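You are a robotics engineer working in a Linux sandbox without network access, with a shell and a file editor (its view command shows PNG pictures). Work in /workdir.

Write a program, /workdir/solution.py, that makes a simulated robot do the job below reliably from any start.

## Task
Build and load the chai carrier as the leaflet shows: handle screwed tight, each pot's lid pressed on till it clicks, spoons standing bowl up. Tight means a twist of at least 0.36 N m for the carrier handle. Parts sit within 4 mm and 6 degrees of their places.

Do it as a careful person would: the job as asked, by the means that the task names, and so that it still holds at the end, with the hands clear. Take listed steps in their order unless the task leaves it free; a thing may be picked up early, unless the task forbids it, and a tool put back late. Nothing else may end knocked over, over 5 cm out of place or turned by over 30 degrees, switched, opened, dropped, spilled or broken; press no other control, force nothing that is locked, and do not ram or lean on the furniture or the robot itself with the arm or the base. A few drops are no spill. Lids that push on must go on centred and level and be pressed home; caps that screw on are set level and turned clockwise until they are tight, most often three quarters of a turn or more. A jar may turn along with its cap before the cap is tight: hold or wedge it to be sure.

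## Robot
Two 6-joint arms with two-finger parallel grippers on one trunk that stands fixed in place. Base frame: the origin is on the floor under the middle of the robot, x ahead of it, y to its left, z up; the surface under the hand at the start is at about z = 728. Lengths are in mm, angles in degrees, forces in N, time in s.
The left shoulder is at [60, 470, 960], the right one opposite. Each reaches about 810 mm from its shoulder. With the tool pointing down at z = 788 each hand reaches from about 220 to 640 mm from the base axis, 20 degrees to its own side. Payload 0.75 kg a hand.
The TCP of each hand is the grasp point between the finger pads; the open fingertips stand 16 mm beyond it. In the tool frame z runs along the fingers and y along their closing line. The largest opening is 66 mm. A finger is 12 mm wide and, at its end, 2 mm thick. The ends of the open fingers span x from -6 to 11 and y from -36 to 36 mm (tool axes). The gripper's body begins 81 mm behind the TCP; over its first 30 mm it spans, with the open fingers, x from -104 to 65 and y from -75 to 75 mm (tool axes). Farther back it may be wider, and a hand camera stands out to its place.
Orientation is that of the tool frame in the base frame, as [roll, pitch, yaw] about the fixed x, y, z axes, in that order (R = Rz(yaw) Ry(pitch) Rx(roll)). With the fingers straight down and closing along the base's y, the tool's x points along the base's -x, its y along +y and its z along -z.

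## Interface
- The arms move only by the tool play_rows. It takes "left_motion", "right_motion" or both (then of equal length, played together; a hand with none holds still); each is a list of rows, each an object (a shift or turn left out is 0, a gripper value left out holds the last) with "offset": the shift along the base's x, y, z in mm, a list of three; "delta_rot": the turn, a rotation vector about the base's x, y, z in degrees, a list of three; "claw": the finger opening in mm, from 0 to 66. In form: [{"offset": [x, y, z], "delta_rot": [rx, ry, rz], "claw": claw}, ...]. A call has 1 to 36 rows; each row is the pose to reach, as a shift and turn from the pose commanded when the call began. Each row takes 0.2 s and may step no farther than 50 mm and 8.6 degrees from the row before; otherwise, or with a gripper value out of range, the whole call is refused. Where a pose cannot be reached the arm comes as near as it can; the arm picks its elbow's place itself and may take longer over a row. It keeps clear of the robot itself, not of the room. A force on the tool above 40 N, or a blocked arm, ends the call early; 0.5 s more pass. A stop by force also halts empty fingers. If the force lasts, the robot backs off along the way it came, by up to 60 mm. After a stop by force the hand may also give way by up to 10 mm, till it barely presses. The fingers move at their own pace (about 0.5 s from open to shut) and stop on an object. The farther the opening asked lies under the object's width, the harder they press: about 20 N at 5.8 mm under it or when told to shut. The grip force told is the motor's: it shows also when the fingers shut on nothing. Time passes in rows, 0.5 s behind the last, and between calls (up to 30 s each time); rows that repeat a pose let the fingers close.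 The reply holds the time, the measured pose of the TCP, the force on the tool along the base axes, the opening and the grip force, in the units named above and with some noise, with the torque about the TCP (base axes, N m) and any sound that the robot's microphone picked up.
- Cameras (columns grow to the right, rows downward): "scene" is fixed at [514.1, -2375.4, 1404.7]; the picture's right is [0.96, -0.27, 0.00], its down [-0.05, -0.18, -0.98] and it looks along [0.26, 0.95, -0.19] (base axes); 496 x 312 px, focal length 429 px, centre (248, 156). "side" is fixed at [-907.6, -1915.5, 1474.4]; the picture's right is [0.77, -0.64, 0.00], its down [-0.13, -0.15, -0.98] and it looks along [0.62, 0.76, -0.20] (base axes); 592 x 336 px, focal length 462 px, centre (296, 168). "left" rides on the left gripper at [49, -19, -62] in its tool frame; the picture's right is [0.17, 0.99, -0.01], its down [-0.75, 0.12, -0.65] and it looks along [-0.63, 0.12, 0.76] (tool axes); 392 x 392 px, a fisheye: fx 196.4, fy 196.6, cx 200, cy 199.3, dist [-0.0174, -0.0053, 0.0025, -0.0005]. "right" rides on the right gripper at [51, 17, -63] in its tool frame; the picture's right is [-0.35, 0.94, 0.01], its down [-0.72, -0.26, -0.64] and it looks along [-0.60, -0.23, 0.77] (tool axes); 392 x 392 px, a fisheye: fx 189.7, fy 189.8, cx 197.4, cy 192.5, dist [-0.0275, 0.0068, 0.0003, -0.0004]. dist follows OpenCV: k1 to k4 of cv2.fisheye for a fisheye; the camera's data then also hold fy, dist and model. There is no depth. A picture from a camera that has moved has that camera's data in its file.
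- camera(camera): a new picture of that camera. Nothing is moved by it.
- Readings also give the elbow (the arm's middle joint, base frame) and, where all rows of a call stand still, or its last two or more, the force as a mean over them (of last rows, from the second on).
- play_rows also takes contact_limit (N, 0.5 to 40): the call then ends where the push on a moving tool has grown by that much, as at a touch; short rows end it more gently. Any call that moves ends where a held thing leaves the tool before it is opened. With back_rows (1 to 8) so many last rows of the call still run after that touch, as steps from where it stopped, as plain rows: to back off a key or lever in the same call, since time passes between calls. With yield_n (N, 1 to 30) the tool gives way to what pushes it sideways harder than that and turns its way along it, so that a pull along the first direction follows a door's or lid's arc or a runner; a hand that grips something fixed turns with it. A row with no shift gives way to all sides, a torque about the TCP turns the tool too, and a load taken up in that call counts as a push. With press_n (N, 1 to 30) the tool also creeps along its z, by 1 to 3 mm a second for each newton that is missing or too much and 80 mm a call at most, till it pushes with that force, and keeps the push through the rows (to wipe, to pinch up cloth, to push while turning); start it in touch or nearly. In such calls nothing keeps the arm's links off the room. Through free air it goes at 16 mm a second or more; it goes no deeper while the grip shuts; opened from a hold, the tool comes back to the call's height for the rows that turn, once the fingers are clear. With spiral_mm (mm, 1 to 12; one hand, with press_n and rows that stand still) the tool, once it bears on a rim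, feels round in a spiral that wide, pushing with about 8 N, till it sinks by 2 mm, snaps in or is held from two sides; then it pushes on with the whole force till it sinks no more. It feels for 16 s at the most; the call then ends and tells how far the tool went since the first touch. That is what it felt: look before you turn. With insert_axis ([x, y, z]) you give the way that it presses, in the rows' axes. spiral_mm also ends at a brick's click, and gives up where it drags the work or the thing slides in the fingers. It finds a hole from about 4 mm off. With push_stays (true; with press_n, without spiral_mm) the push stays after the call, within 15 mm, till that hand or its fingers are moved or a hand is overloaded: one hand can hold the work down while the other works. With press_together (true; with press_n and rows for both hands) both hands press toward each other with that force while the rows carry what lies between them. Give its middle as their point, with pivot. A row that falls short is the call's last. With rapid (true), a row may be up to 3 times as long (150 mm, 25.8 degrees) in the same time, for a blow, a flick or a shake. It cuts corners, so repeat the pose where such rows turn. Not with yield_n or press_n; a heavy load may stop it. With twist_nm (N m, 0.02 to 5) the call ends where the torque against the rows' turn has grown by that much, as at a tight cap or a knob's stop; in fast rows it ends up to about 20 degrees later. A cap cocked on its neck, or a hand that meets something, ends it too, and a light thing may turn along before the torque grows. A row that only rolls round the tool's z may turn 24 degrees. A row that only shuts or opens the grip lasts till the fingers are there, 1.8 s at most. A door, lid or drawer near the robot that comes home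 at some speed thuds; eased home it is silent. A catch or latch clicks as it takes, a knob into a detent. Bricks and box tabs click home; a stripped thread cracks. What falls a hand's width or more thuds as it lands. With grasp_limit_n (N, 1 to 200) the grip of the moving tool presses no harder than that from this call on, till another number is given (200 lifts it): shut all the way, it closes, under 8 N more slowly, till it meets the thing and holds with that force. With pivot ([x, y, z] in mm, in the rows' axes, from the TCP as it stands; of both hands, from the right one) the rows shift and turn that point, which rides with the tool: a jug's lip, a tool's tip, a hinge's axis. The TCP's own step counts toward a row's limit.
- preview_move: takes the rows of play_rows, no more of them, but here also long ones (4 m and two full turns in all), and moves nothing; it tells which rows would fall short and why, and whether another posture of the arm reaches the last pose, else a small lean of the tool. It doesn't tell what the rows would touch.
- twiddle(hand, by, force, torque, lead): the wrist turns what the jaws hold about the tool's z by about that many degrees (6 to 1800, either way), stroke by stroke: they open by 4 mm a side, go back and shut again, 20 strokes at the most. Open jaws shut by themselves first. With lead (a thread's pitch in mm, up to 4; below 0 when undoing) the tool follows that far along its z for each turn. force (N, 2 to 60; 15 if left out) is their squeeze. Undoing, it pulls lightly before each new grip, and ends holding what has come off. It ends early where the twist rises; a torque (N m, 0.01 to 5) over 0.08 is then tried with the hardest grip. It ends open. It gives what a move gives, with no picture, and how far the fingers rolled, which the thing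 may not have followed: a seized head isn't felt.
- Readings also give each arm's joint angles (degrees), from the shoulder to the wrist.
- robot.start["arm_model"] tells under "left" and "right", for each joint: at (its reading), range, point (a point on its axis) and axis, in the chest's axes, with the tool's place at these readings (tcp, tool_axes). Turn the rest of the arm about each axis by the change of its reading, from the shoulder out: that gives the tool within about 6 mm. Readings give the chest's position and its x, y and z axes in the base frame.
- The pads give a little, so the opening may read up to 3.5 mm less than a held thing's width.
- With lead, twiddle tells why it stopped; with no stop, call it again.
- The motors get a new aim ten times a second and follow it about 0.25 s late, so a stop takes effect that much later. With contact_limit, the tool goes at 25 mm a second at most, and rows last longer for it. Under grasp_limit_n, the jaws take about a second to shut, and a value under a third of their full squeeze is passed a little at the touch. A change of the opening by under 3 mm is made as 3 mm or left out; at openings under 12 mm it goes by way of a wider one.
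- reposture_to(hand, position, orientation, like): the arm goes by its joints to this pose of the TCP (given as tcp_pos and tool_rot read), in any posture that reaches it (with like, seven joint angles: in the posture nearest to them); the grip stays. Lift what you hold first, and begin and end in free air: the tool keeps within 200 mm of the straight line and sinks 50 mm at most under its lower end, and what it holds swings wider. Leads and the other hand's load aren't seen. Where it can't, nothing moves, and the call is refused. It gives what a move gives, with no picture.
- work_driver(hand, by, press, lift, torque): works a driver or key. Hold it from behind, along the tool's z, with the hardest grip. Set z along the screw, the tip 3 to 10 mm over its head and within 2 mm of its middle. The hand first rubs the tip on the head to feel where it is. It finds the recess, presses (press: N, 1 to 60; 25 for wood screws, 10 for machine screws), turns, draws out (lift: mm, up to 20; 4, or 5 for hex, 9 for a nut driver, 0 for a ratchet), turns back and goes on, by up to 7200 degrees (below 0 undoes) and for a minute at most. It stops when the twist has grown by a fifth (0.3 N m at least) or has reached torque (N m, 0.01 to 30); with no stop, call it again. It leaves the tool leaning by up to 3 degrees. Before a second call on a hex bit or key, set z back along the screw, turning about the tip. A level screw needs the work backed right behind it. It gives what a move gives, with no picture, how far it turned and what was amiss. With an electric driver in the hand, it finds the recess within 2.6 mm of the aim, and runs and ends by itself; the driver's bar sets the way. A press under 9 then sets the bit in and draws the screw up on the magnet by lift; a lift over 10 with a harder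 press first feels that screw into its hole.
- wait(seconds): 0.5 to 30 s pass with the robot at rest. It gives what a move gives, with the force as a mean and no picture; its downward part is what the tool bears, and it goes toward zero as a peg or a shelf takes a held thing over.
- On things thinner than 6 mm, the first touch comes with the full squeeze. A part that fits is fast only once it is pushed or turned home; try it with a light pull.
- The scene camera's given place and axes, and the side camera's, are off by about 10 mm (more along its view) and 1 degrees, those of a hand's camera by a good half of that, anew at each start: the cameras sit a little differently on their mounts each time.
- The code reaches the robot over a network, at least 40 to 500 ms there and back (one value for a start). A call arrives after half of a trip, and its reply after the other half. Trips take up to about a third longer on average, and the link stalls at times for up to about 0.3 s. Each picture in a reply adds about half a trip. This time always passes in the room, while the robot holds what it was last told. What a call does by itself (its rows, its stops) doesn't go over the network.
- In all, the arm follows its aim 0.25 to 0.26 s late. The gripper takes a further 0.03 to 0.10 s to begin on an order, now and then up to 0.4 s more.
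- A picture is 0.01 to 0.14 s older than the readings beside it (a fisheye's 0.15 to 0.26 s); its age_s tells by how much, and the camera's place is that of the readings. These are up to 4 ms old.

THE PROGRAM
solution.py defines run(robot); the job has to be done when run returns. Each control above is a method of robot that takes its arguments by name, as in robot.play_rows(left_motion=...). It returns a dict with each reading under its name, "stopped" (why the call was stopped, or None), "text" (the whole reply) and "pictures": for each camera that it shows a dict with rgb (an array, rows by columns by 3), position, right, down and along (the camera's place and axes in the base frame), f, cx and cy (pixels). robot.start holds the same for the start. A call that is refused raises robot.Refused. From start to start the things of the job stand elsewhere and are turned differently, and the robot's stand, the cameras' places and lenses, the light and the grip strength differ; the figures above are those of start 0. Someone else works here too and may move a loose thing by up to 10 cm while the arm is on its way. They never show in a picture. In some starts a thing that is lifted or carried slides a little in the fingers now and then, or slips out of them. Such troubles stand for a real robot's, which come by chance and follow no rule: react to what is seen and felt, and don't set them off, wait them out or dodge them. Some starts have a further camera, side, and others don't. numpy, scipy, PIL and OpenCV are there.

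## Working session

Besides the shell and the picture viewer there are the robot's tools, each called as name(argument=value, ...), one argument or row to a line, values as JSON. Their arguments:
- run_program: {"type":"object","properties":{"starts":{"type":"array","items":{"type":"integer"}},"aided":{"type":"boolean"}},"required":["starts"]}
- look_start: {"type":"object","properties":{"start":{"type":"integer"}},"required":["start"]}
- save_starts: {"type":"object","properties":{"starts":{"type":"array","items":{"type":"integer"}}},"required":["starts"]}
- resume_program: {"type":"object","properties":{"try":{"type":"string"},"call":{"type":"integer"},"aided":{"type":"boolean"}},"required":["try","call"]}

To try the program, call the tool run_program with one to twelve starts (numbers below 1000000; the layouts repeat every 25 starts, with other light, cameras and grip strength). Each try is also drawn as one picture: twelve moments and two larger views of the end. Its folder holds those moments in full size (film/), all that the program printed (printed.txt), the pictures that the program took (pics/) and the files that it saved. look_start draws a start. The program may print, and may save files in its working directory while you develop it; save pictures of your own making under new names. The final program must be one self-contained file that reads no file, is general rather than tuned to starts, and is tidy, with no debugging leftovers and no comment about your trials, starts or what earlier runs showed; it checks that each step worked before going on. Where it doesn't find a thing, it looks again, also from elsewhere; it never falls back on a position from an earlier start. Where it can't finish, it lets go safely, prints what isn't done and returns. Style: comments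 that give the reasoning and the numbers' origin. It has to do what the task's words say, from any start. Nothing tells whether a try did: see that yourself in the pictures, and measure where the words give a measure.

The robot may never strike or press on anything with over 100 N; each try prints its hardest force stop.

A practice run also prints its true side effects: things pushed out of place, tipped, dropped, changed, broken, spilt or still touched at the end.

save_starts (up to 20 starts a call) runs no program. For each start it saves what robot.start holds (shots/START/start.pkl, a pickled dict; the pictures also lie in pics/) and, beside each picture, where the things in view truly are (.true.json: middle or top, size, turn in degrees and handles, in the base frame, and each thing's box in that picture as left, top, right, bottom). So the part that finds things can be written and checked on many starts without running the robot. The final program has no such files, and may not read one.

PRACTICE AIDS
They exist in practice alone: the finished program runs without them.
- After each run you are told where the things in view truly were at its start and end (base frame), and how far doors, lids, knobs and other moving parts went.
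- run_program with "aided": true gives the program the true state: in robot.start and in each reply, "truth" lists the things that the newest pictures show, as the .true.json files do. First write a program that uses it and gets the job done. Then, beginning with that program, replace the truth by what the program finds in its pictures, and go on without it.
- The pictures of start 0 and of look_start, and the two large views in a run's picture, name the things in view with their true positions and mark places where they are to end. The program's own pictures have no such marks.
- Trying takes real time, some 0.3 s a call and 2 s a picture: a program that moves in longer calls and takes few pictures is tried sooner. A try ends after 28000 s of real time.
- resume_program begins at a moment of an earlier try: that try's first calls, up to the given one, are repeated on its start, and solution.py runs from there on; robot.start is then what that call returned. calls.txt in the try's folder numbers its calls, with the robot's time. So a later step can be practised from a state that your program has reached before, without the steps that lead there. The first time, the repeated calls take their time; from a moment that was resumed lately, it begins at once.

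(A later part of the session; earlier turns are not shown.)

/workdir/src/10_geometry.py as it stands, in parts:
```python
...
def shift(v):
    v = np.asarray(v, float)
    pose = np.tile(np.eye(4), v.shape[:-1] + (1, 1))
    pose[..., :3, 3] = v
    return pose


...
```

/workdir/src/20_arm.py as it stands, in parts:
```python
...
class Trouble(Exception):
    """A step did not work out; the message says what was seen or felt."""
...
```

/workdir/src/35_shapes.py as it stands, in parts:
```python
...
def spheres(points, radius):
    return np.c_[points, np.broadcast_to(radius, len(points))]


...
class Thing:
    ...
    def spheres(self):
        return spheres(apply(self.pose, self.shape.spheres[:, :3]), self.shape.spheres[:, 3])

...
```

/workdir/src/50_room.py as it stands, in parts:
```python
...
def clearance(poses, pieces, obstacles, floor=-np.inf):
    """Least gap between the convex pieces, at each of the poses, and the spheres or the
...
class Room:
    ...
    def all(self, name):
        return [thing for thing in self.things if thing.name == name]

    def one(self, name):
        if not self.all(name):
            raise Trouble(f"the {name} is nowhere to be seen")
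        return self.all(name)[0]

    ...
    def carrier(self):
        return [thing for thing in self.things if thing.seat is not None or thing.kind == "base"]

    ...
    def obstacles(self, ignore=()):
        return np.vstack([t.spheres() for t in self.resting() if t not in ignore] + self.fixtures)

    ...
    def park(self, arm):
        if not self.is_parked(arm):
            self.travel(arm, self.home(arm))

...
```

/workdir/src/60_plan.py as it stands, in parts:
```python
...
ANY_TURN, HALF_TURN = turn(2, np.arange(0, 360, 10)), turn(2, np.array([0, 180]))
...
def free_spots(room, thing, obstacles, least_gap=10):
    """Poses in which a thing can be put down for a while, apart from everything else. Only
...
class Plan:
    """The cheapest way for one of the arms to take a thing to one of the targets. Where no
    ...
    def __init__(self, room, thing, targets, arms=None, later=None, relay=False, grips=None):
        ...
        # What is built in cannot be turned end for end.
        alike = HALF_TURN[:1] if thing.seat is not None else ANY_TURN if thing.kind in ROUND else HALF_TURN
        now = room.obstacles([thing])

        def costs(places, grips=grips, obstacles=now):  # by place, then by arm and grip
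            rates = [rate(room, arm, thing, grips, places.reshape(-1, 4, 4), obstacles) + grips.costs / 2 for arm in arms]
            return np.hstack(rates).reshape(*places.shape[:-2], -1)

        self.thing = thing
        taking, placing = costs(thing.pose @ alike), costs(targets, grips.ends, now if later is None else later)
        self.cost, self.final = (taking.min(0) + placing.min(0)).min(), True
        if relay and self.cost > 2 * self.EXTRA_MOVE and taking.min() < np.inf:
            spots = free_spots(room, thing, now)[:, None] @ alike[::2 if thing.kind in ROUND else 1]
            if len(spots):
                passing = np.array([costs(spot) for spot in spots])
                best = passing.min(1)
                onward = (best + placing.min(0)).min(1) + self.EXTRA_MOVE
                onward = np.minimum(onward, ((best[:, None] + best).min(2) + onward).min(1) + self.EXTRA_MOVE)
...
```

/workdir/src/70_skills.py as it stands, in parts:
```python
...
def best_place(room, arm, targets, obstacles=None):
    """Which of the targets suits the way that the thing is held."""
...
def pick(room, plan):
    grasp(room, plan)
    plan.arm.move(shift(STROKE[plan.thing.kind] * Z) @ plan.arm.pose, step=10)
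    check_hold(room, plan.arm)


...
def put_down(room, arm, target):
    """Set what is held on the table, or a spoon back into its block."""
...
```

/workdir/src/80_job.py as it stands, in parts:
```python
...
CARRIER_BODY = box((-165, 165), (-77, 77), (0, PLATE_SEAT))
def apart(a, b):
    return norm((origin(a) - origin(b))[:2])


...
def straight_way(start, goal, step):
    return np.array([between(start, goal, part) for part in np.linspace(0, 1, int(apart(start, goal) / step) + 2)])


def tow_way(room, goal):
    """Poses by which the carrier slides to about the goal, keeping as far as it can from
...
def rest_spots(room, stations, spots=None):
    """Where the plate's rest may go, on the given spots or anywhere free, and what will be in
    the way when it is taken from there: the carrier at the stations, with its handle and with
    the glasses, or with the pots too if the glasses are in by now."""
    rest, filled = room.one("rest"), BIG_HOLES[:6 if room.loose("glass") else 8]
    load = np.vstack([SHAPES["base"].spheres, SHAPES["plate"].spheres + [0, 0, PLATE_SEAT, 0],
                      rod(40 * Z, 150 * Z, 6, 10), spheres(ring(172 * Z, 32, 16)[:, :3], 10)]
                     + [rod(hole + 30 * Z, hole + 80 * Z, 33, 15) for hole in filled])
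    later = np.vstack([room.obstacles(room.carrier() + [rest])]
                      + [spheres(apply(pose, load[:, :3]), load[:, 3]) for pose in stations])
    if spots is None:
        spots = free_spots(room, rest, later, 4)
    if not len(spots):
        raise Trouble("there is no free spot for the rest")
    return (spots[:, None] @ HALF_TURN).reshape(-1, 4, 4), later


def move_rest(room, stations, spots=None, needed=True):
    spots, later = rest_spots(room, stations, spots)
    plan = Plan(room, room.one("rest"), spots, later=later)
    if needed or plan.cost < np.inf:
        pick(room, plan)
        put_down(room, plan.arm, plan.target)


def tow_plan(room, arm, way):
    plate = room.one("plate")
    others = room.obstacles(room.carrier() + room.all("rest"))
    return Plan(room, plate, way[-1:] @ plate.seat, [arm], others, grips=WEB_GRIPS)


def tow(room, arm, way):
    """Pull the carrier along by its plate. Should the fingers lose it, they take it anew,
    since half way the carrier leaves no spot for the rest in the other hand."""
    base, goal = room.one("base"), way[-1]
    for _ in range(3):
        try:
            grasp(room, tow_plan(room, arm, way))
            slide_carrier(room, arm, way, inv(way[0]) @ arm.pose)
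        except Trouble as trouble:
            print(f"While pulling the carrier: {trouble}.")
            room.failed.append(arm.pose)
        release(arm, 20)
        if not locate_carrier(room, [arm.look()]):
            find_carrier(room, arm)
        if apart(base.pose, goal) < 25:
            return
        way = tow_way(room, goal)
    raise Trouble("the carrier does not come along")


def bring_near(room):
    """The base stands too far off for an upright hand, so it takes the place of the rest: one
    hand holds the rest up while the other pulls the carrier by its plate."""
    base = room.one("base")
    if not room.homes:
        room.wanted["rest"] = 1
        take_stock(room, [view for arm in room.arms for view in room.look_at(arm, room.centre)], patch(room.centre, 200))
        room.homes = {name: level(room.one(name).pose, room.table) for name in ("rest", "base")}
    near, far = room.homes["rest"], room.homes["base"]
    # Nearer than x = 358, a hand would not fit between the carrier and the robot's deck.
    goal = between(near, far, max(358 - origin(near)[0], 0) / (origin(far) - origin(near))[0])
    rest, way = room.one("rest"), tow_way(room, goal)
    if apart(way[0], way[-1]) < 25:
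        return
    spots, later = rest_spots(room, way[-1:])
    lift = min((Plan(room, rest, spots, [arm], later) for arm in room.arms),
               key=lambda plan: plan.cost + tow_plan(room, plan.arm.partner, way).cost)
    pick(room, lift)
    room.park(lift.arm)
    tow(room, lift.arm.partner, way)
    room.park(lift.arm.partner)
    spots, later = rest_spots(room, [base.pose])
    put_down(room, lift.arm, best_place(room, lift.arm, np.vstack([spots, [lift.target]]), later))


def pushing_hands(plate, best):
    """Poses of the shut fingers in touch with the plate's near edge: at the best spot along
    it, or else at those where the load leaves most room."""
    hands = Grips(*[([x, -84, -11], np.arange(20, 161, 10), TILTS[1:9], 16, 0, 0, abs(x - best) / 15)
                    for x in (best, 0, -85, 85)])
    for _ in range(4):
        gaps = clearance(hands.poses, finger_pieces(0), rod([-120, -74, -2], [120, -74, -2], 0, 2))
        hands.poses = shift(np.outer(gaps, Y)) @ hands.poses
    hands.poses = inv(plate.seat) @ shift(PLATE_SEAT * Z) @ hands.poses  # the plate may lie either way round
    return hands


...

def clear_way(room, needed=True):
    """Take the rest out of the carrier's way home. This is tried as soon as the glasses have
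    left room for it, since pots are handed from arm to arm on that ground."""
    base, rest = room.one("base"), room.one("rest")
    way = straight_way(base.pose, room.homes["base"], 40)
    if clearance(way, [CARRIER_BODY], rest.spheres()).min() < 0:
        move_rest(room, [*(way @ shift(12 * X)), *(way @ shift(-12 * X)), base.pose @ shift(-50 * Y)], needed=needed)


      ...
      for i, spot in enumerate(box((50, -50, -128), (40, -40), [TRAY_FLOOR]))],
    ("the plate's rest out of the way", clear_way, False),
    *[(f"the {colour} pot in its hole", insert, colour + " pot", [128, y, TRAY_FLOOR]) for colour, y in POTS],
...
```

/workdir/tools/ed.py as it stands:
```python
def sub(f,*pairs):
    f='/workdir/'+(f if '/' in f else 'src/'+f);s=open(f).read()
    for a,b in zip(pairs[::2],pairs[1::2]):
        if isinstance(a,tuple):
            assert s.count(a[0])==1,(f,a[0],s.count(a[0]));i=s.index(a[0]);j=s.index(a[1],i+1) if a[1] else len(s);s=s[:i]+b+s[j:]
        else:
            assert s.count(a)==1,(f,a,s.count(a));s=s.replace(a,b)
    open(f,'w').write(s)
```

```bash
cd /workdir && cat src/70_skills.py
```

```text
# --------------------------------------------------------------------------------------
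# Taking and placing.
# --------------------------------------------------------------------------------------
# Between flat pads a thing can slide down, or swing about the closing line. A swing that is
# tried may be off by half the step to the next; a spoon's thin tip needs the finest steps.
SLIPS = np.c_[tuple(combos((0, 6, 13), (0, 7, -7, 15, -15, 24, -24)))]
SPOON_SLIPS = np.c_[tuple(combos([0], np.arange(-21, 22, 1.5)))]


def pose_in_fingers(room, view, thing, guess):
    """The best Fit of a held thing. One view tells a lean poorly, and things seldom slip; so
    a slip counts only if clearly more of the outline fits with it, and less of it misses."""
    pads = view.tool @ shift([2.5, 0, 10 * (thing.kind not in ROUND)])
    slips, toll, down, slack, reaches = SLIPS, 4, -Z, (4, 0.8, 4, 1.5, 5, 1.5), (6, 4, 3, 2, 2)
    if thing.kind == "handle":  # held at the very tips, it can slide only along its stem
        down, slack, reaches = -axis_of(guess)[2] * axis_of(guess), (1.5, 1, 1, 3, 8, 3), (10, 7, 5, 3, 2, 2)
    if thing.kind == "spoon":  # only its tip tells a swing
        slips, toll = SPOON_SLIPS if view.sees(origin(guess)) else [], 10
        slack, reaches, view = (0.7, 0.7, 0.7, 0.7, 1, 10), (3, 2, 2), copy.copy(view)
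        for hole in [*apply(room.one("block").pose, BLOCK_HOLES + 30 * Z), *apply(room.one("plate").pose, SPOON_HOLES)]:
            view.clear = view.clear & 1 - view.cover(ring(hole, 4.5, 8)[:, :3], 1)  # a hole looks like that tip

    def fitted(slide, swing, slack, toll):
        start = shift(slide * down) @ pads @ turn(1, swing) @ inv(pads) @ guess
        fit = Fit(thing.shape.outline, start, [view], slack, reaches, about=pads)
        score = (fit.share - 0.55) * fit.count  # a right pose has a share of 0.8, a wrong one 0.3
        if thing.kind == "spoon":  # its stem has to show up to the tip, and not beyond
            clearly = stands_out(view, apply(fit.pose, np.outer([3, 6, 9, 12, -7, -10, -13], Z)))[0]
            score += 30 * (clearly[:4].mean() - clearly[4:].min())
        return score - toll, fit

    fits = [fitted(0, 0, (2, 0.8, 2, 0.1, 0.1, 0.1) if thing.kind in ROUND else slack, 0)]
    fits += [fitted(slide, swing, slack, toll + 0.15 * (slide + abs(swing))) for slide, swing in slips]
    return max(fits, key=lambda pair: pair[0])[1]


def check_hold(room, arm):
    """Look how the thing sits in the fingers, and give the picture."""
    view, thing = arm.look(), arm.held
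    record('prior', view.index, thing.name, view.tool @ arm.in_hand)  #DEV
    fit = pose_in_fingers(room, view, thing, view.tool @ arm.in_hand)
    note('hold', thing.name, fit.share, fit.count, untwist(inv(view.tool) @ fit.pose @ inv(arm.in_hand)), arm.width)  #DEV
    if fit.share > 0.4 and thing.kind != "rest":  # that one may sag: the table will right it
        arm.in_hand = inv(view.tool) @ fit.pose
    thing.pose = view.tool @ arm.in_hand
    record('hold', view.index, thing.name, thing.pose)  #DEV
    return view


def look_closely(room, arm, thing):
    """Make sure that a thing is where it is thought to be, and measure it anew."""
    views, slack, about = [arm.look()], None, None
    if thing.stands_in_hole:  # the block shows its place better than the thin spoon does
        block = room.one("block")
        found = refit(block, views, room.resting())
        if found.merit > 1:
            for standing in [spoon for spoon in room.loose("spoon") if spoon.stands_in_hole] + [block]:
                standing.pose = found.pose @ inv(block.pose) @ standing.pose
        slack, about = (0.3, 0.3, 0.3, 1.2, 1.2, 8), apply(thing.pose, 20 * Z)
    plain = Thing(thing.kind, thing.pose)  # of any colour, since it may be in the hand's shadow
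    found = refit(plain, views, room.resting(thing), slack, about)
    if found.merit < 1.4 and not thing.stands_in_hole:
        found = refit_widely(plain, views, room.resting(thing))
    note('seen', thing.name, found.merit, untwist(shift(-thing.middle) @ found.pose @ inv(thing.pose) @ shift(thing.middle)))  #DEV
    record('seen', views[0].index, thing.name, found.pose)  #DEV
    if found.merit < 1:
        raise Trouble(f"the {thing.name} is not where it should be")
    thing.pose = found.pose


def get_ready(room, plan):
    room.in_work = plan.thing
    if plan.cost == np.inf:
        room.reserve = max(room.reserve - 1.75, -1)  # next time, less room will do
        raise Trouble(f"no hand can get at the {plan.thing.name}")
    if not plan.arm.partner.held:
        room.park(plan.arm.partner)
    plan.arm.grip(plan.opening)


def grasp(room, plan):
    """Go to a thing, look once more, and close the fingers on it."""
    thing, arm, grip = plan.thing, plan.arm, plan.grip
    note('PLAN', thing.name, arm.side, plan.final, plan.cost, 180 - lean(thing.pose @ grip), 180 - lean(plan.target @ grip), origin(grip), origin(plan.target))  #DEV
    get_ready(room, plan)
    room.travel(arm, arm.solve(thing.pose @ grip @ shift(-BACK * Z))[0])
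    look_closely(room, arm, thing)
    goal = thing.pose @ grip
    arm.settle(goal @ shift(-36 * Z), within=1.5)
    arm.move(goal, step=8)
    arm.settle(goal, within=1.2, tries=2)
    note('at', untwist(inv(goal) @ arm.pose))  #DEV
    if norm(origin(arm.pose) - origin(goal)) > 7:
        raise Trouble(f"the fingers met something on their way to the {thing.name}")
    width = arm.grip(0)
    note('width', width, untwist(inv(goal) @ arm.pose))  #DEV
    if not max(plan.width - 5.5, 1.5) < width < plan.width + 5:
        raise Trouble(f"the fingers closed to {width} mm on the {thing.name}")
    arm.held, arm.held_width, arm.in_hand = thing, width, inv(arm.pose) @ thing.pose
    arm.taken_from, arm.taken_at = thing.pose, arm.pose
    arm.in_hand[1, 3] = inv(plan.grip)[1, 3]  # the fingers have centred it


def pushing(arm, force):
    """The change of the motors' aims that makes the hand push with a force."""
    slope = slopes_of(lambda q: origin(arm.true_pose(q)), arm.q)[1]
    return np.degrees(np.degrees(force @ slope) / 1000 / JOINT_STIFFNESS)


def enter(arm, rim):
    """Lower what is held through the pose at which it meets the rim of its seat. Where it
    lands on the rim, feel round in widening circles with a light push till it sinks. Not so
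    with a spoon: its tip would stick, and it would only swing in the fingers."""
    radii = {"spoon": (), "lid": (1.2, 2.2, 3.2)}.get(arm.held.kind, (1.0, 1.8, 2.6, 3.5, 4.5))
    arm.settle(shift(3.5 * Z) @ rim, within=0.6)
    note('over', origin(arm.pose) - origin(rim))  #DEV
    arm.move(shift(-6.5 * Z) @ rim, step=2.5)
    for radius in (*radii, None):
        off = origin(arm.pose) - origin(rim)
        note('enter', radius, off, *feel(arm)[:1])  #DEV
        if off[2] < -3.8 or radius is None:
            break
        spots = np.vstack([radius * heading(np.arange(0, 361, 40) + 100 * radius), 0 * Z])
        arm.follow(arm.solve(shift(spots + off[2] * Z) @ rim)[0], effort=pushing(arm, -4 * Z))
    if off[2] > 0:  # it met the rim early, so it hangs that much lower than was thought
        arm.in_hand = inv(arm.pose) @ shift(-(off[2] + 1) * Z) @ arm.pose @ arm.in_hand
    return off[2] < -3.8


def lower(arm, goal, beyond=3.0):
    """Go down till what is held rests, a little at a time so that nothing is forced. Gives
    how far above the goal the hand has stopped."""
    height = (origin(arm.pose) - origin(goal))[2]
    for aim in np.linspace(height, -beyond, int(abs(height) / 15) + 2)[1:]:
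        arm.move(shift(aim * Z) @ goal, step=5)
        height = (origin(arm.pose) - origin(goal))[2]
        if height > aim + 6:
            break
    return height


def centre(arm, goal):
    """A glass or pot has up to 3 mm of play in its hole. Where the hand has strayed in setting
    it down, ease it up and set it down again, aiming off by as much."""
    aim = 0 * Z
    for _ in range(4):
        off = origin(arm.pose) - origin(goal)
        if norm(off[:2]) < 1:
            break
        aim = aim - 0.7 * off * [1, 1, 0]
        arm.move(shift(aim + (off[2] + 4) * Z) @ goal)
        arm.move(shift(aim + min(off[2] - 1.5, -1) * Z) @ goal, step=3)


# A spoon is let go once its tip is 5 mm into the socket, since the hand has no room lower down.
SPOON_SEAT, SPOON_SLIDE = 6.0, 8.0
THREAD_START = PLATE_SEAT + 5  # the handle drops this far onto the stud before it has to be turned
# How far above its seat a part meets the rim of the hole, the stud, or the pot.
ENTRY = {"glass": PLATE_SEAT - TRAY_FLOOR, "pot": PLATE_SEAT - TRAY_FLOOR, "spoon": PLATE_SEAT - SPOON_SEAT - SPOON_SLIDE,
         "sleeve": STUD_TOP - TRAY_FLOOR, "handle": STUD_TOP - THREAD_START, "lid": 8}


def best_place(room, arm, targets, obstacles=None):
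    """Which of the targets suits the way that the thing is held."""
    hold = copy.copy(GRIPS[arm.held.kind])
    hold.poses, hold.widths = inv(arm.in_hand)[None], np.array([arm.width])
    hold.openings = np.minimum(hold.widths + 12, WIDE_OPEN)
    costs = rate(room, arm, arm.held, hold, targets, room.obstacles() if obstacles is None else obstacles)[:, 0]
    if costs.min(initial=np.inf) == np.inf:
        raise Trouble(f"the {arm.held.name} cannot be placed as it is held")
    return targets[costs.argmin()]


def hover(room, arm, seats):
    """Bring what is held over its seat, and look at both till nothing is left to correct.
    Gives the seat, turned as suits the hand."""
    base, kind, seen = room.one("base"), arm.held.kind, False
    above = (ENTRY[kind] + (30 if kind == "spoon" else 14)) * Z  # its tip has to show clear of the hole
    aside = 0 * Z
    for _ in range(5):
        seat = inv(base.pose) @ best_place(room, arm, base.pose @ seats)
        seats = seats[axis_of(seats, 0) @ axis_of(seat, 0) > 0.8]
        room.travel(arm, arm.solve(base.pose @ shift(aside + above) @ seat @ inv(arm.in_hand))[0])
        view = check_hold(room, arm)
        seen |= locate_carrier(room, [view], origin(seat) + ENTRY[kind] * Z)
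        record('carrier', view.index, room.top_of_carrier().name, room.top_of_carrier().pose)  #DEV
        left = untwist(inv(base.pose @ shift(above) @ seat) @ arm.held.pose)
        if seen and norm(left[:3]) < 8 and norm(left[3:]) < 5:
            return seat
        if aside.any() and not seen:
            raise Trouble("the carrier is not where it was")
        aside = 35 * Z * (not seen)  # from higher up it hides less of the carrier
    raise Trouble(f"the {arm.held.name} does not keep still in the fingers")


def release(arm, wider=12):
    """Open a little and draw the fingers back, as far as the arm can."""
    if arm.held:
        arm.let_go()
    arm.grip(arm.width + wider)
    for back in (BACK, BACK * 0.7, BACK * 0.4):
        path = arm.straight(arm.pose @ shift(-back * Z), step=10)
        if path:
            arm.follow(path)
            break


def pick(room, plan):
    grasp(room, plan)
    plan.arm.move(shift(STROKE[plan.thing.kind] * Z) @ plan.arm.pose, step=10)
    check_hold(room, plan.arm)


# Where the hand aims at each try at a hole: twice where it is seen, then round about that.
AIMS = [0 * Z, 0 * Z, *(2.0 * heading(np.array([0, 120, 240, 60, 180, 300])))]


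def put_down(room, arm, target):
    """Set what is held on the table, or a spoon back into its block."""
    thing = arm.held
    depth = 30 * (thing.kind == "spoon" and lean(target) < 20)
    for aim in AIMS if depth else AIMS[:1]:
        room.travel(arm, arm.solve(shift((depth + 20) * Z) @ target @ inv(arm.in_hand))[0])
        check_hold(room, arm)
        goal = shift(aim) @ target @ inv(arm.in_hand)
        down = (not depth or enter(arm, shift(depth * Z) @ goal)) and lower(arm, goal) < (12 if thing.kind == "rest" else 7)
        note('put', origin(arm.pose) - origin(goal))  #DEV
        if down:
            release(arm)
            thing.pose = target
            return look_closely(room, arm, thing)
        arm.move(shift(20 * Z) @ arm.pose, step=10)
    raise Trouble(f"something is in the way of the {thing.name}")


def make_room(room, thing, targets):
    """A plan that moves the loose part which keeps the hands from a thing, or None."""
    others = [other for other in room.things if other.kind in ROUND and other.seat is None and other is not thing]
    for other in sorted(others, key=lambda other: norm(other.middle - thing.middle))[:4]:
        room.things.remove(other)
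        freed = Plan(room, thing, targets, relay=True)
        # It goes neither into that hand's way again, nor into the way that the carrier will slide.
        taken = np.vstack([room.obstacles(), rod(thing.middle, apply(thing.pose @ freed.grip, -HAND * Z), 80, 20),
                           rod(room.centre, origin(room.one("base").pose), 180, 20)])
        room.things.append(other)
        spots = free_spots(room, other, taken) if freed.cost < np.inf else []
        if len(spots):
            plan = Plan(room, other, (spots[:, None] @ ANY_TURN[::2]).reshape(-1, 4, 4))
            if plan.cost < np.inf:
                plan.final = False
                return plan


def fetch(room, thing, seats):
    """Take a part in a grip that suits one of the seats; if need be, by way of other spots, or
    after moving another. Gives the arm that holds it."""
    for _ in range(5):
        targets = room.one("base").pose @ seats
        plan = Plan(room, thing, targets, relay=True)
        if plan.cost == np.inf:
            plan = make_room(room, thing, targets) or plan
        if plan.final:
            pick(room, plan)
            return plan.arm
        if plan.thing.stands_in_hole:
            spin = inv(thing.pose) @ plan.target
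            grasp(room, plan)
            plan.arm.move(thing.pose @ spin @ inv(plan.arm.in_hand))
            release(plan.arm)
        else:
            pick(room, plan)
            put_down(room, plan.arm, plan.target)
    raise Trouble(f"no grip on the {thing.name} leads to its place")


def choose(room, name, targets):
    """Of like parts that suit the targets about equally, one from the right: the glasses'
    holes that are left for later are hard to reach from there."""
    loose = room.loose(name)
    if not loose:
        raise Trouble(f"no loose {name} is to be seen")
    return loose[0] if len(loose) == 1 else min(
        loose, key=lambda thing: min(Plan(room, thing, targets).cost, 9) + thing.middle[1] / 200)


def insert(room, name, spot):
    """Fetch a part and lower it into its seat at a spot of the carrier."""
    if any(thing.seat is not None and norm(origin(thing.seat) - spot) < 10 for thing in room.all(name)):
        return
    slide = SPOON_SLIDE * Z * (name == "spoon")
    seats = shift(spot + slide) @ ANY_TURN
    thing = choose(room, name, room.one("base").pose @ seats)
    arm = fetch(room, thing, seats)
    for aim in AIMS:
        seat = hover(room, arm, seats)
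        goal = shift(aim) @ room.one("base").pose @ seat @ inv(arm.in_hand)
        rim = shift(ENTRY[thing.kind] * Z) @ goal
        arm.heard = ""
        home = enter(arm, rim)
        if home and thing.kind == "lid":
            press_on(arm)
        elif home:
            beyond = 0.5 if thing.kind == "spoon" else 3
            home = lower(arm, goal, beyond) < max(4, 0.2 * ENTRY[thing.kind])
        if home and thing.kind == "handle":  # beside the stud it sinks even deeper, or tips the plate
            thing.pose = arm.pose @ arm.in_hand
            home = (origin(arm.pose) - origin(goal))[2] > -4.5 and locate_carrier(room, [arm.look()])
        if home and thing.kind in ("glass", "pot", "lid"):
            centre(arm, goal)
        note('down', home, origin(arm.pose) - origin(goal), rel(thing.kind, spot))  #DEV
        if home:
            thing.seat = shift(-slide) @ seat
            release(arm)
            return inspect(room, thing, [arm.look()])
        arm.move(shift(14 * Z) @ rim, step=8)
    raise Trouble(f"the {thing.name} does not go into its place")


def press_on(arm):
    """Press a lid ever harder till it snaps home, which takes 25 N at most."""
    def snapped():
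        return "snap" in arm.heard or "click" in arm.heard

    start = arm.pose
    for force in range(6, 43, 4):  # the joints' friction takes up part of it
        note('press', force, origin(arm.pose) - origin(start), *feel(arm)[:2])  #DEV
        if snapped() or arm.reply[arm.side + "_wrist_force"][2] > 33:  # the robot stops at 40
            break
        arm.follow([arm.q], effort=pushing(arm, -force * Z))
    arm.guess_command()  # ease off outright: a hard push may have reset the command unannounced
    arm.fix_command()
    note('eased', origin(arm.pose) - origin(start), *feel(arm)[:2])  #DEV
    if not snapped():
        arm.move(shift(25 * Z) @ start, step=8)
        raise Trouble(f"the {arm.held.name} does not click home")


def spoon_shows(room, spoon, views):
    """How clearly a spoon is seen to stand in its hole: about 1.2 if it does, 0.4 if not."""
    foot = origin(spoon.pose)
    return spoon_at(foot, views, room.resting(spoon)).merit * np.max(stems(views, patch(foot, 3), room.table))


def inspect(room, thing, views):
    """Make sure that a part which was felt to go home also sits in its seat, within the
    task's 4 mm and 6 degrees. One that is seen out of it, or is not seen from elsewhere
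    either, counts as loose again."""
    locate_carrier(room, views, origin(thing.seat))
    thing.pose = room.one("base").pose @ thing.seat
    seated = refit(thing, views, room.resting(), (0.5, 0.5, 0.5, 0.3, 0.3, 10), reaches=(3, 2))
    found = refit(thing, views, room.resting(), (5, 5, 5, 4, 4, 10))
    note('INSPECT', thing.name, seated.merit, found.merit, found.in_view, found.middle - thing.middle, lean(found.pose), rel(thing.kind, origin(thing.seat)))  #DEV
    record('seen', views[0].index, thing.name, found.pose)  #DEV
    astray = found.merit > max(1.4, 2 * seated.merit) and (norm(found.middle - thing.middle) > 4 or lean(found.pose) > 6)
    if thing.kind == "spoon":  # it topples unless it is in its hole, so it only has to show
        note('spoon shows', spoon_shows(room, thing, views))  #DEV
        astray = spoon_shows(room, thing, views) < 0.55 and spoon_shows(room, thing, look_round(room, thing.middle)) < 0.6
    elif thing.kind != "lid" and max(found.merit, seated.merit) < 1.1:  # a lid's click is proof enough
        astray = refit_widely(thing, look_round(room, thing.middle), room.resting()).merit < 1
    if astray:
        thing.pose, thing.seat = found.pose, None
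        raise Trouble(f"the {thing.name} does not sit in its place")
```

```bash
cd /workdir/tools && cat > e.py <<'EOF'
from ed import *
sub('80_job.py',
'''    if spots is None:
        spots = free_spots(room, rest, later, 4)
    if not len(spots):
        raise Trouble("there is no free spot for the rest")
    return (spots[:, None] @ HALF_TURN).reshape(-1, 4, 4), later


def move_rest(room, stations, spots=None, needed=True):
    spots, later = rest_spots(room, stations, spots)
    plan = Plan(room, room.one("rest"), spots, later=later)
    if needed or plan.cost < np.inf:
        pick(room, plan)
        put_down(room, plan.arm, plan.target)


def tow_plan(room, arm, way):
    plate = room.one("plate")
    others = room.obstacles(room.carrier() + room.all("rest"))
''',
'''    if spots is None:
        spots = free_spots(room, rest, later, 4)
    return (spots[:, None] @ HALF_TURN).reshape(-1, 4, 4), later


def move_rest(room, stations, spots=None, limit=None):
    """Put the rest elsewhere; with a limit, only if that can be done at a lower cost."""
    spots, later = rest_spots(room, stations, spots)
    plan = Plan(room, room.one("rest"), spots, later=later)
    if limit is None or plan.cost < limit:
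        pick(room, plan)
        put_down(room, plan.arm, plan.target)


def rests_in_way(room, way):
    return [rest for rest in room.all("rest") if clearance(way, [CARRIER_BODY], rest.spheres()).min() < 0]


def tow_plan(room, arm, way):
    plate = room.one("plate")
    others = room.obstacles(room.carrier() + rests_in_way(room, way))
''',
'''        if apart(base.pose, goal) < 25:
            return
        way = tow_way(room, goal)
''',
'''        if apart(base.pose, goal) < 25:
            return room.park(arm)
        way = tow_way(room, goal)
''',
('''    spots, later = rest_spots(room, way[-1:])
    lift = min(''', '''def pushing_hands'''),
'''    pulls = {arm: tow_plan(room, arm, way).cost for arm in room.arms}
    spots, later = rest_spots(room, way[-1:])
    lift = min((Plan(room, rest, spots, [arm], later) for arm in room.arms), key=lambda plan: plan.cost + pulls[plan.arm.partner])
    cost = lift.cost + pulls[lift.arm.partner]
    if cost > 7 and rests_in_way(room, way):  # one of the hands is hard put to it: is there room beside the way?
        move_rest(room, way[::-4], limit=cost - min(pulls.values()))
    if not rests_in_way(room, way):
        return tow(room, min(pulls, key=pulls.get), way)
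    pick(room, lift)
    room.park(lift.arm)
    tow(room, lift.arm.partner, way)
    spots, later = rest_spots(room, [base.pose])
    put_down(room, lift.arm, best_place(room, lift.arm, np.vstack([spots, [lift.target]]), later))


''',
'''def clear_way(room, needed=True):''', '''def clear_way(room, limit=None):''',
'''    base, rest = room.one("base"), room.one("rest")
    way = straight_way(base.pose, room.homes["base"], 40)
    if clearance(way, [CARRIER_BODY], rest.spheres()).min() < 0:
        move_rest(room, [*(way @ shift(12 * X)), *(way @ shift(-12 * X)), base.pose @ shift(-50 * Y)], needed=needed)
''',
'''    base = room.one("base")
    way = straight_way(base.pose, room.homes["base"], 40)
    if rests_in_way(room, way):
        move_rest(room, [*(way @ shift(12 * X)), *(way @ shift(-12 * X)), base.pose @ shift(-50 * Y)], limit=limit)
''',
'''clear_way, False),''', '''clear_way, np.inf),''')
sub('60_plan.py',
'''        self.thing = thing
        taking,''', '''        self.thing, self.arm, self.cost = thing, arms[0], np.inf
        if not len(targets):
            return
        taking,''')
EOF
python3 e.py && cd .. && ./build.sh exp/full.py && cd tools && (time GRIP=33 python3 mock.py 0 '[23,48,73]' 2>&1 | tail -30)
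```

```text
23 cpu63 sim978 
73 cpu64 sim1010 
real	2m7.430s
user	3m26.004s
sys	0m1.104s
```

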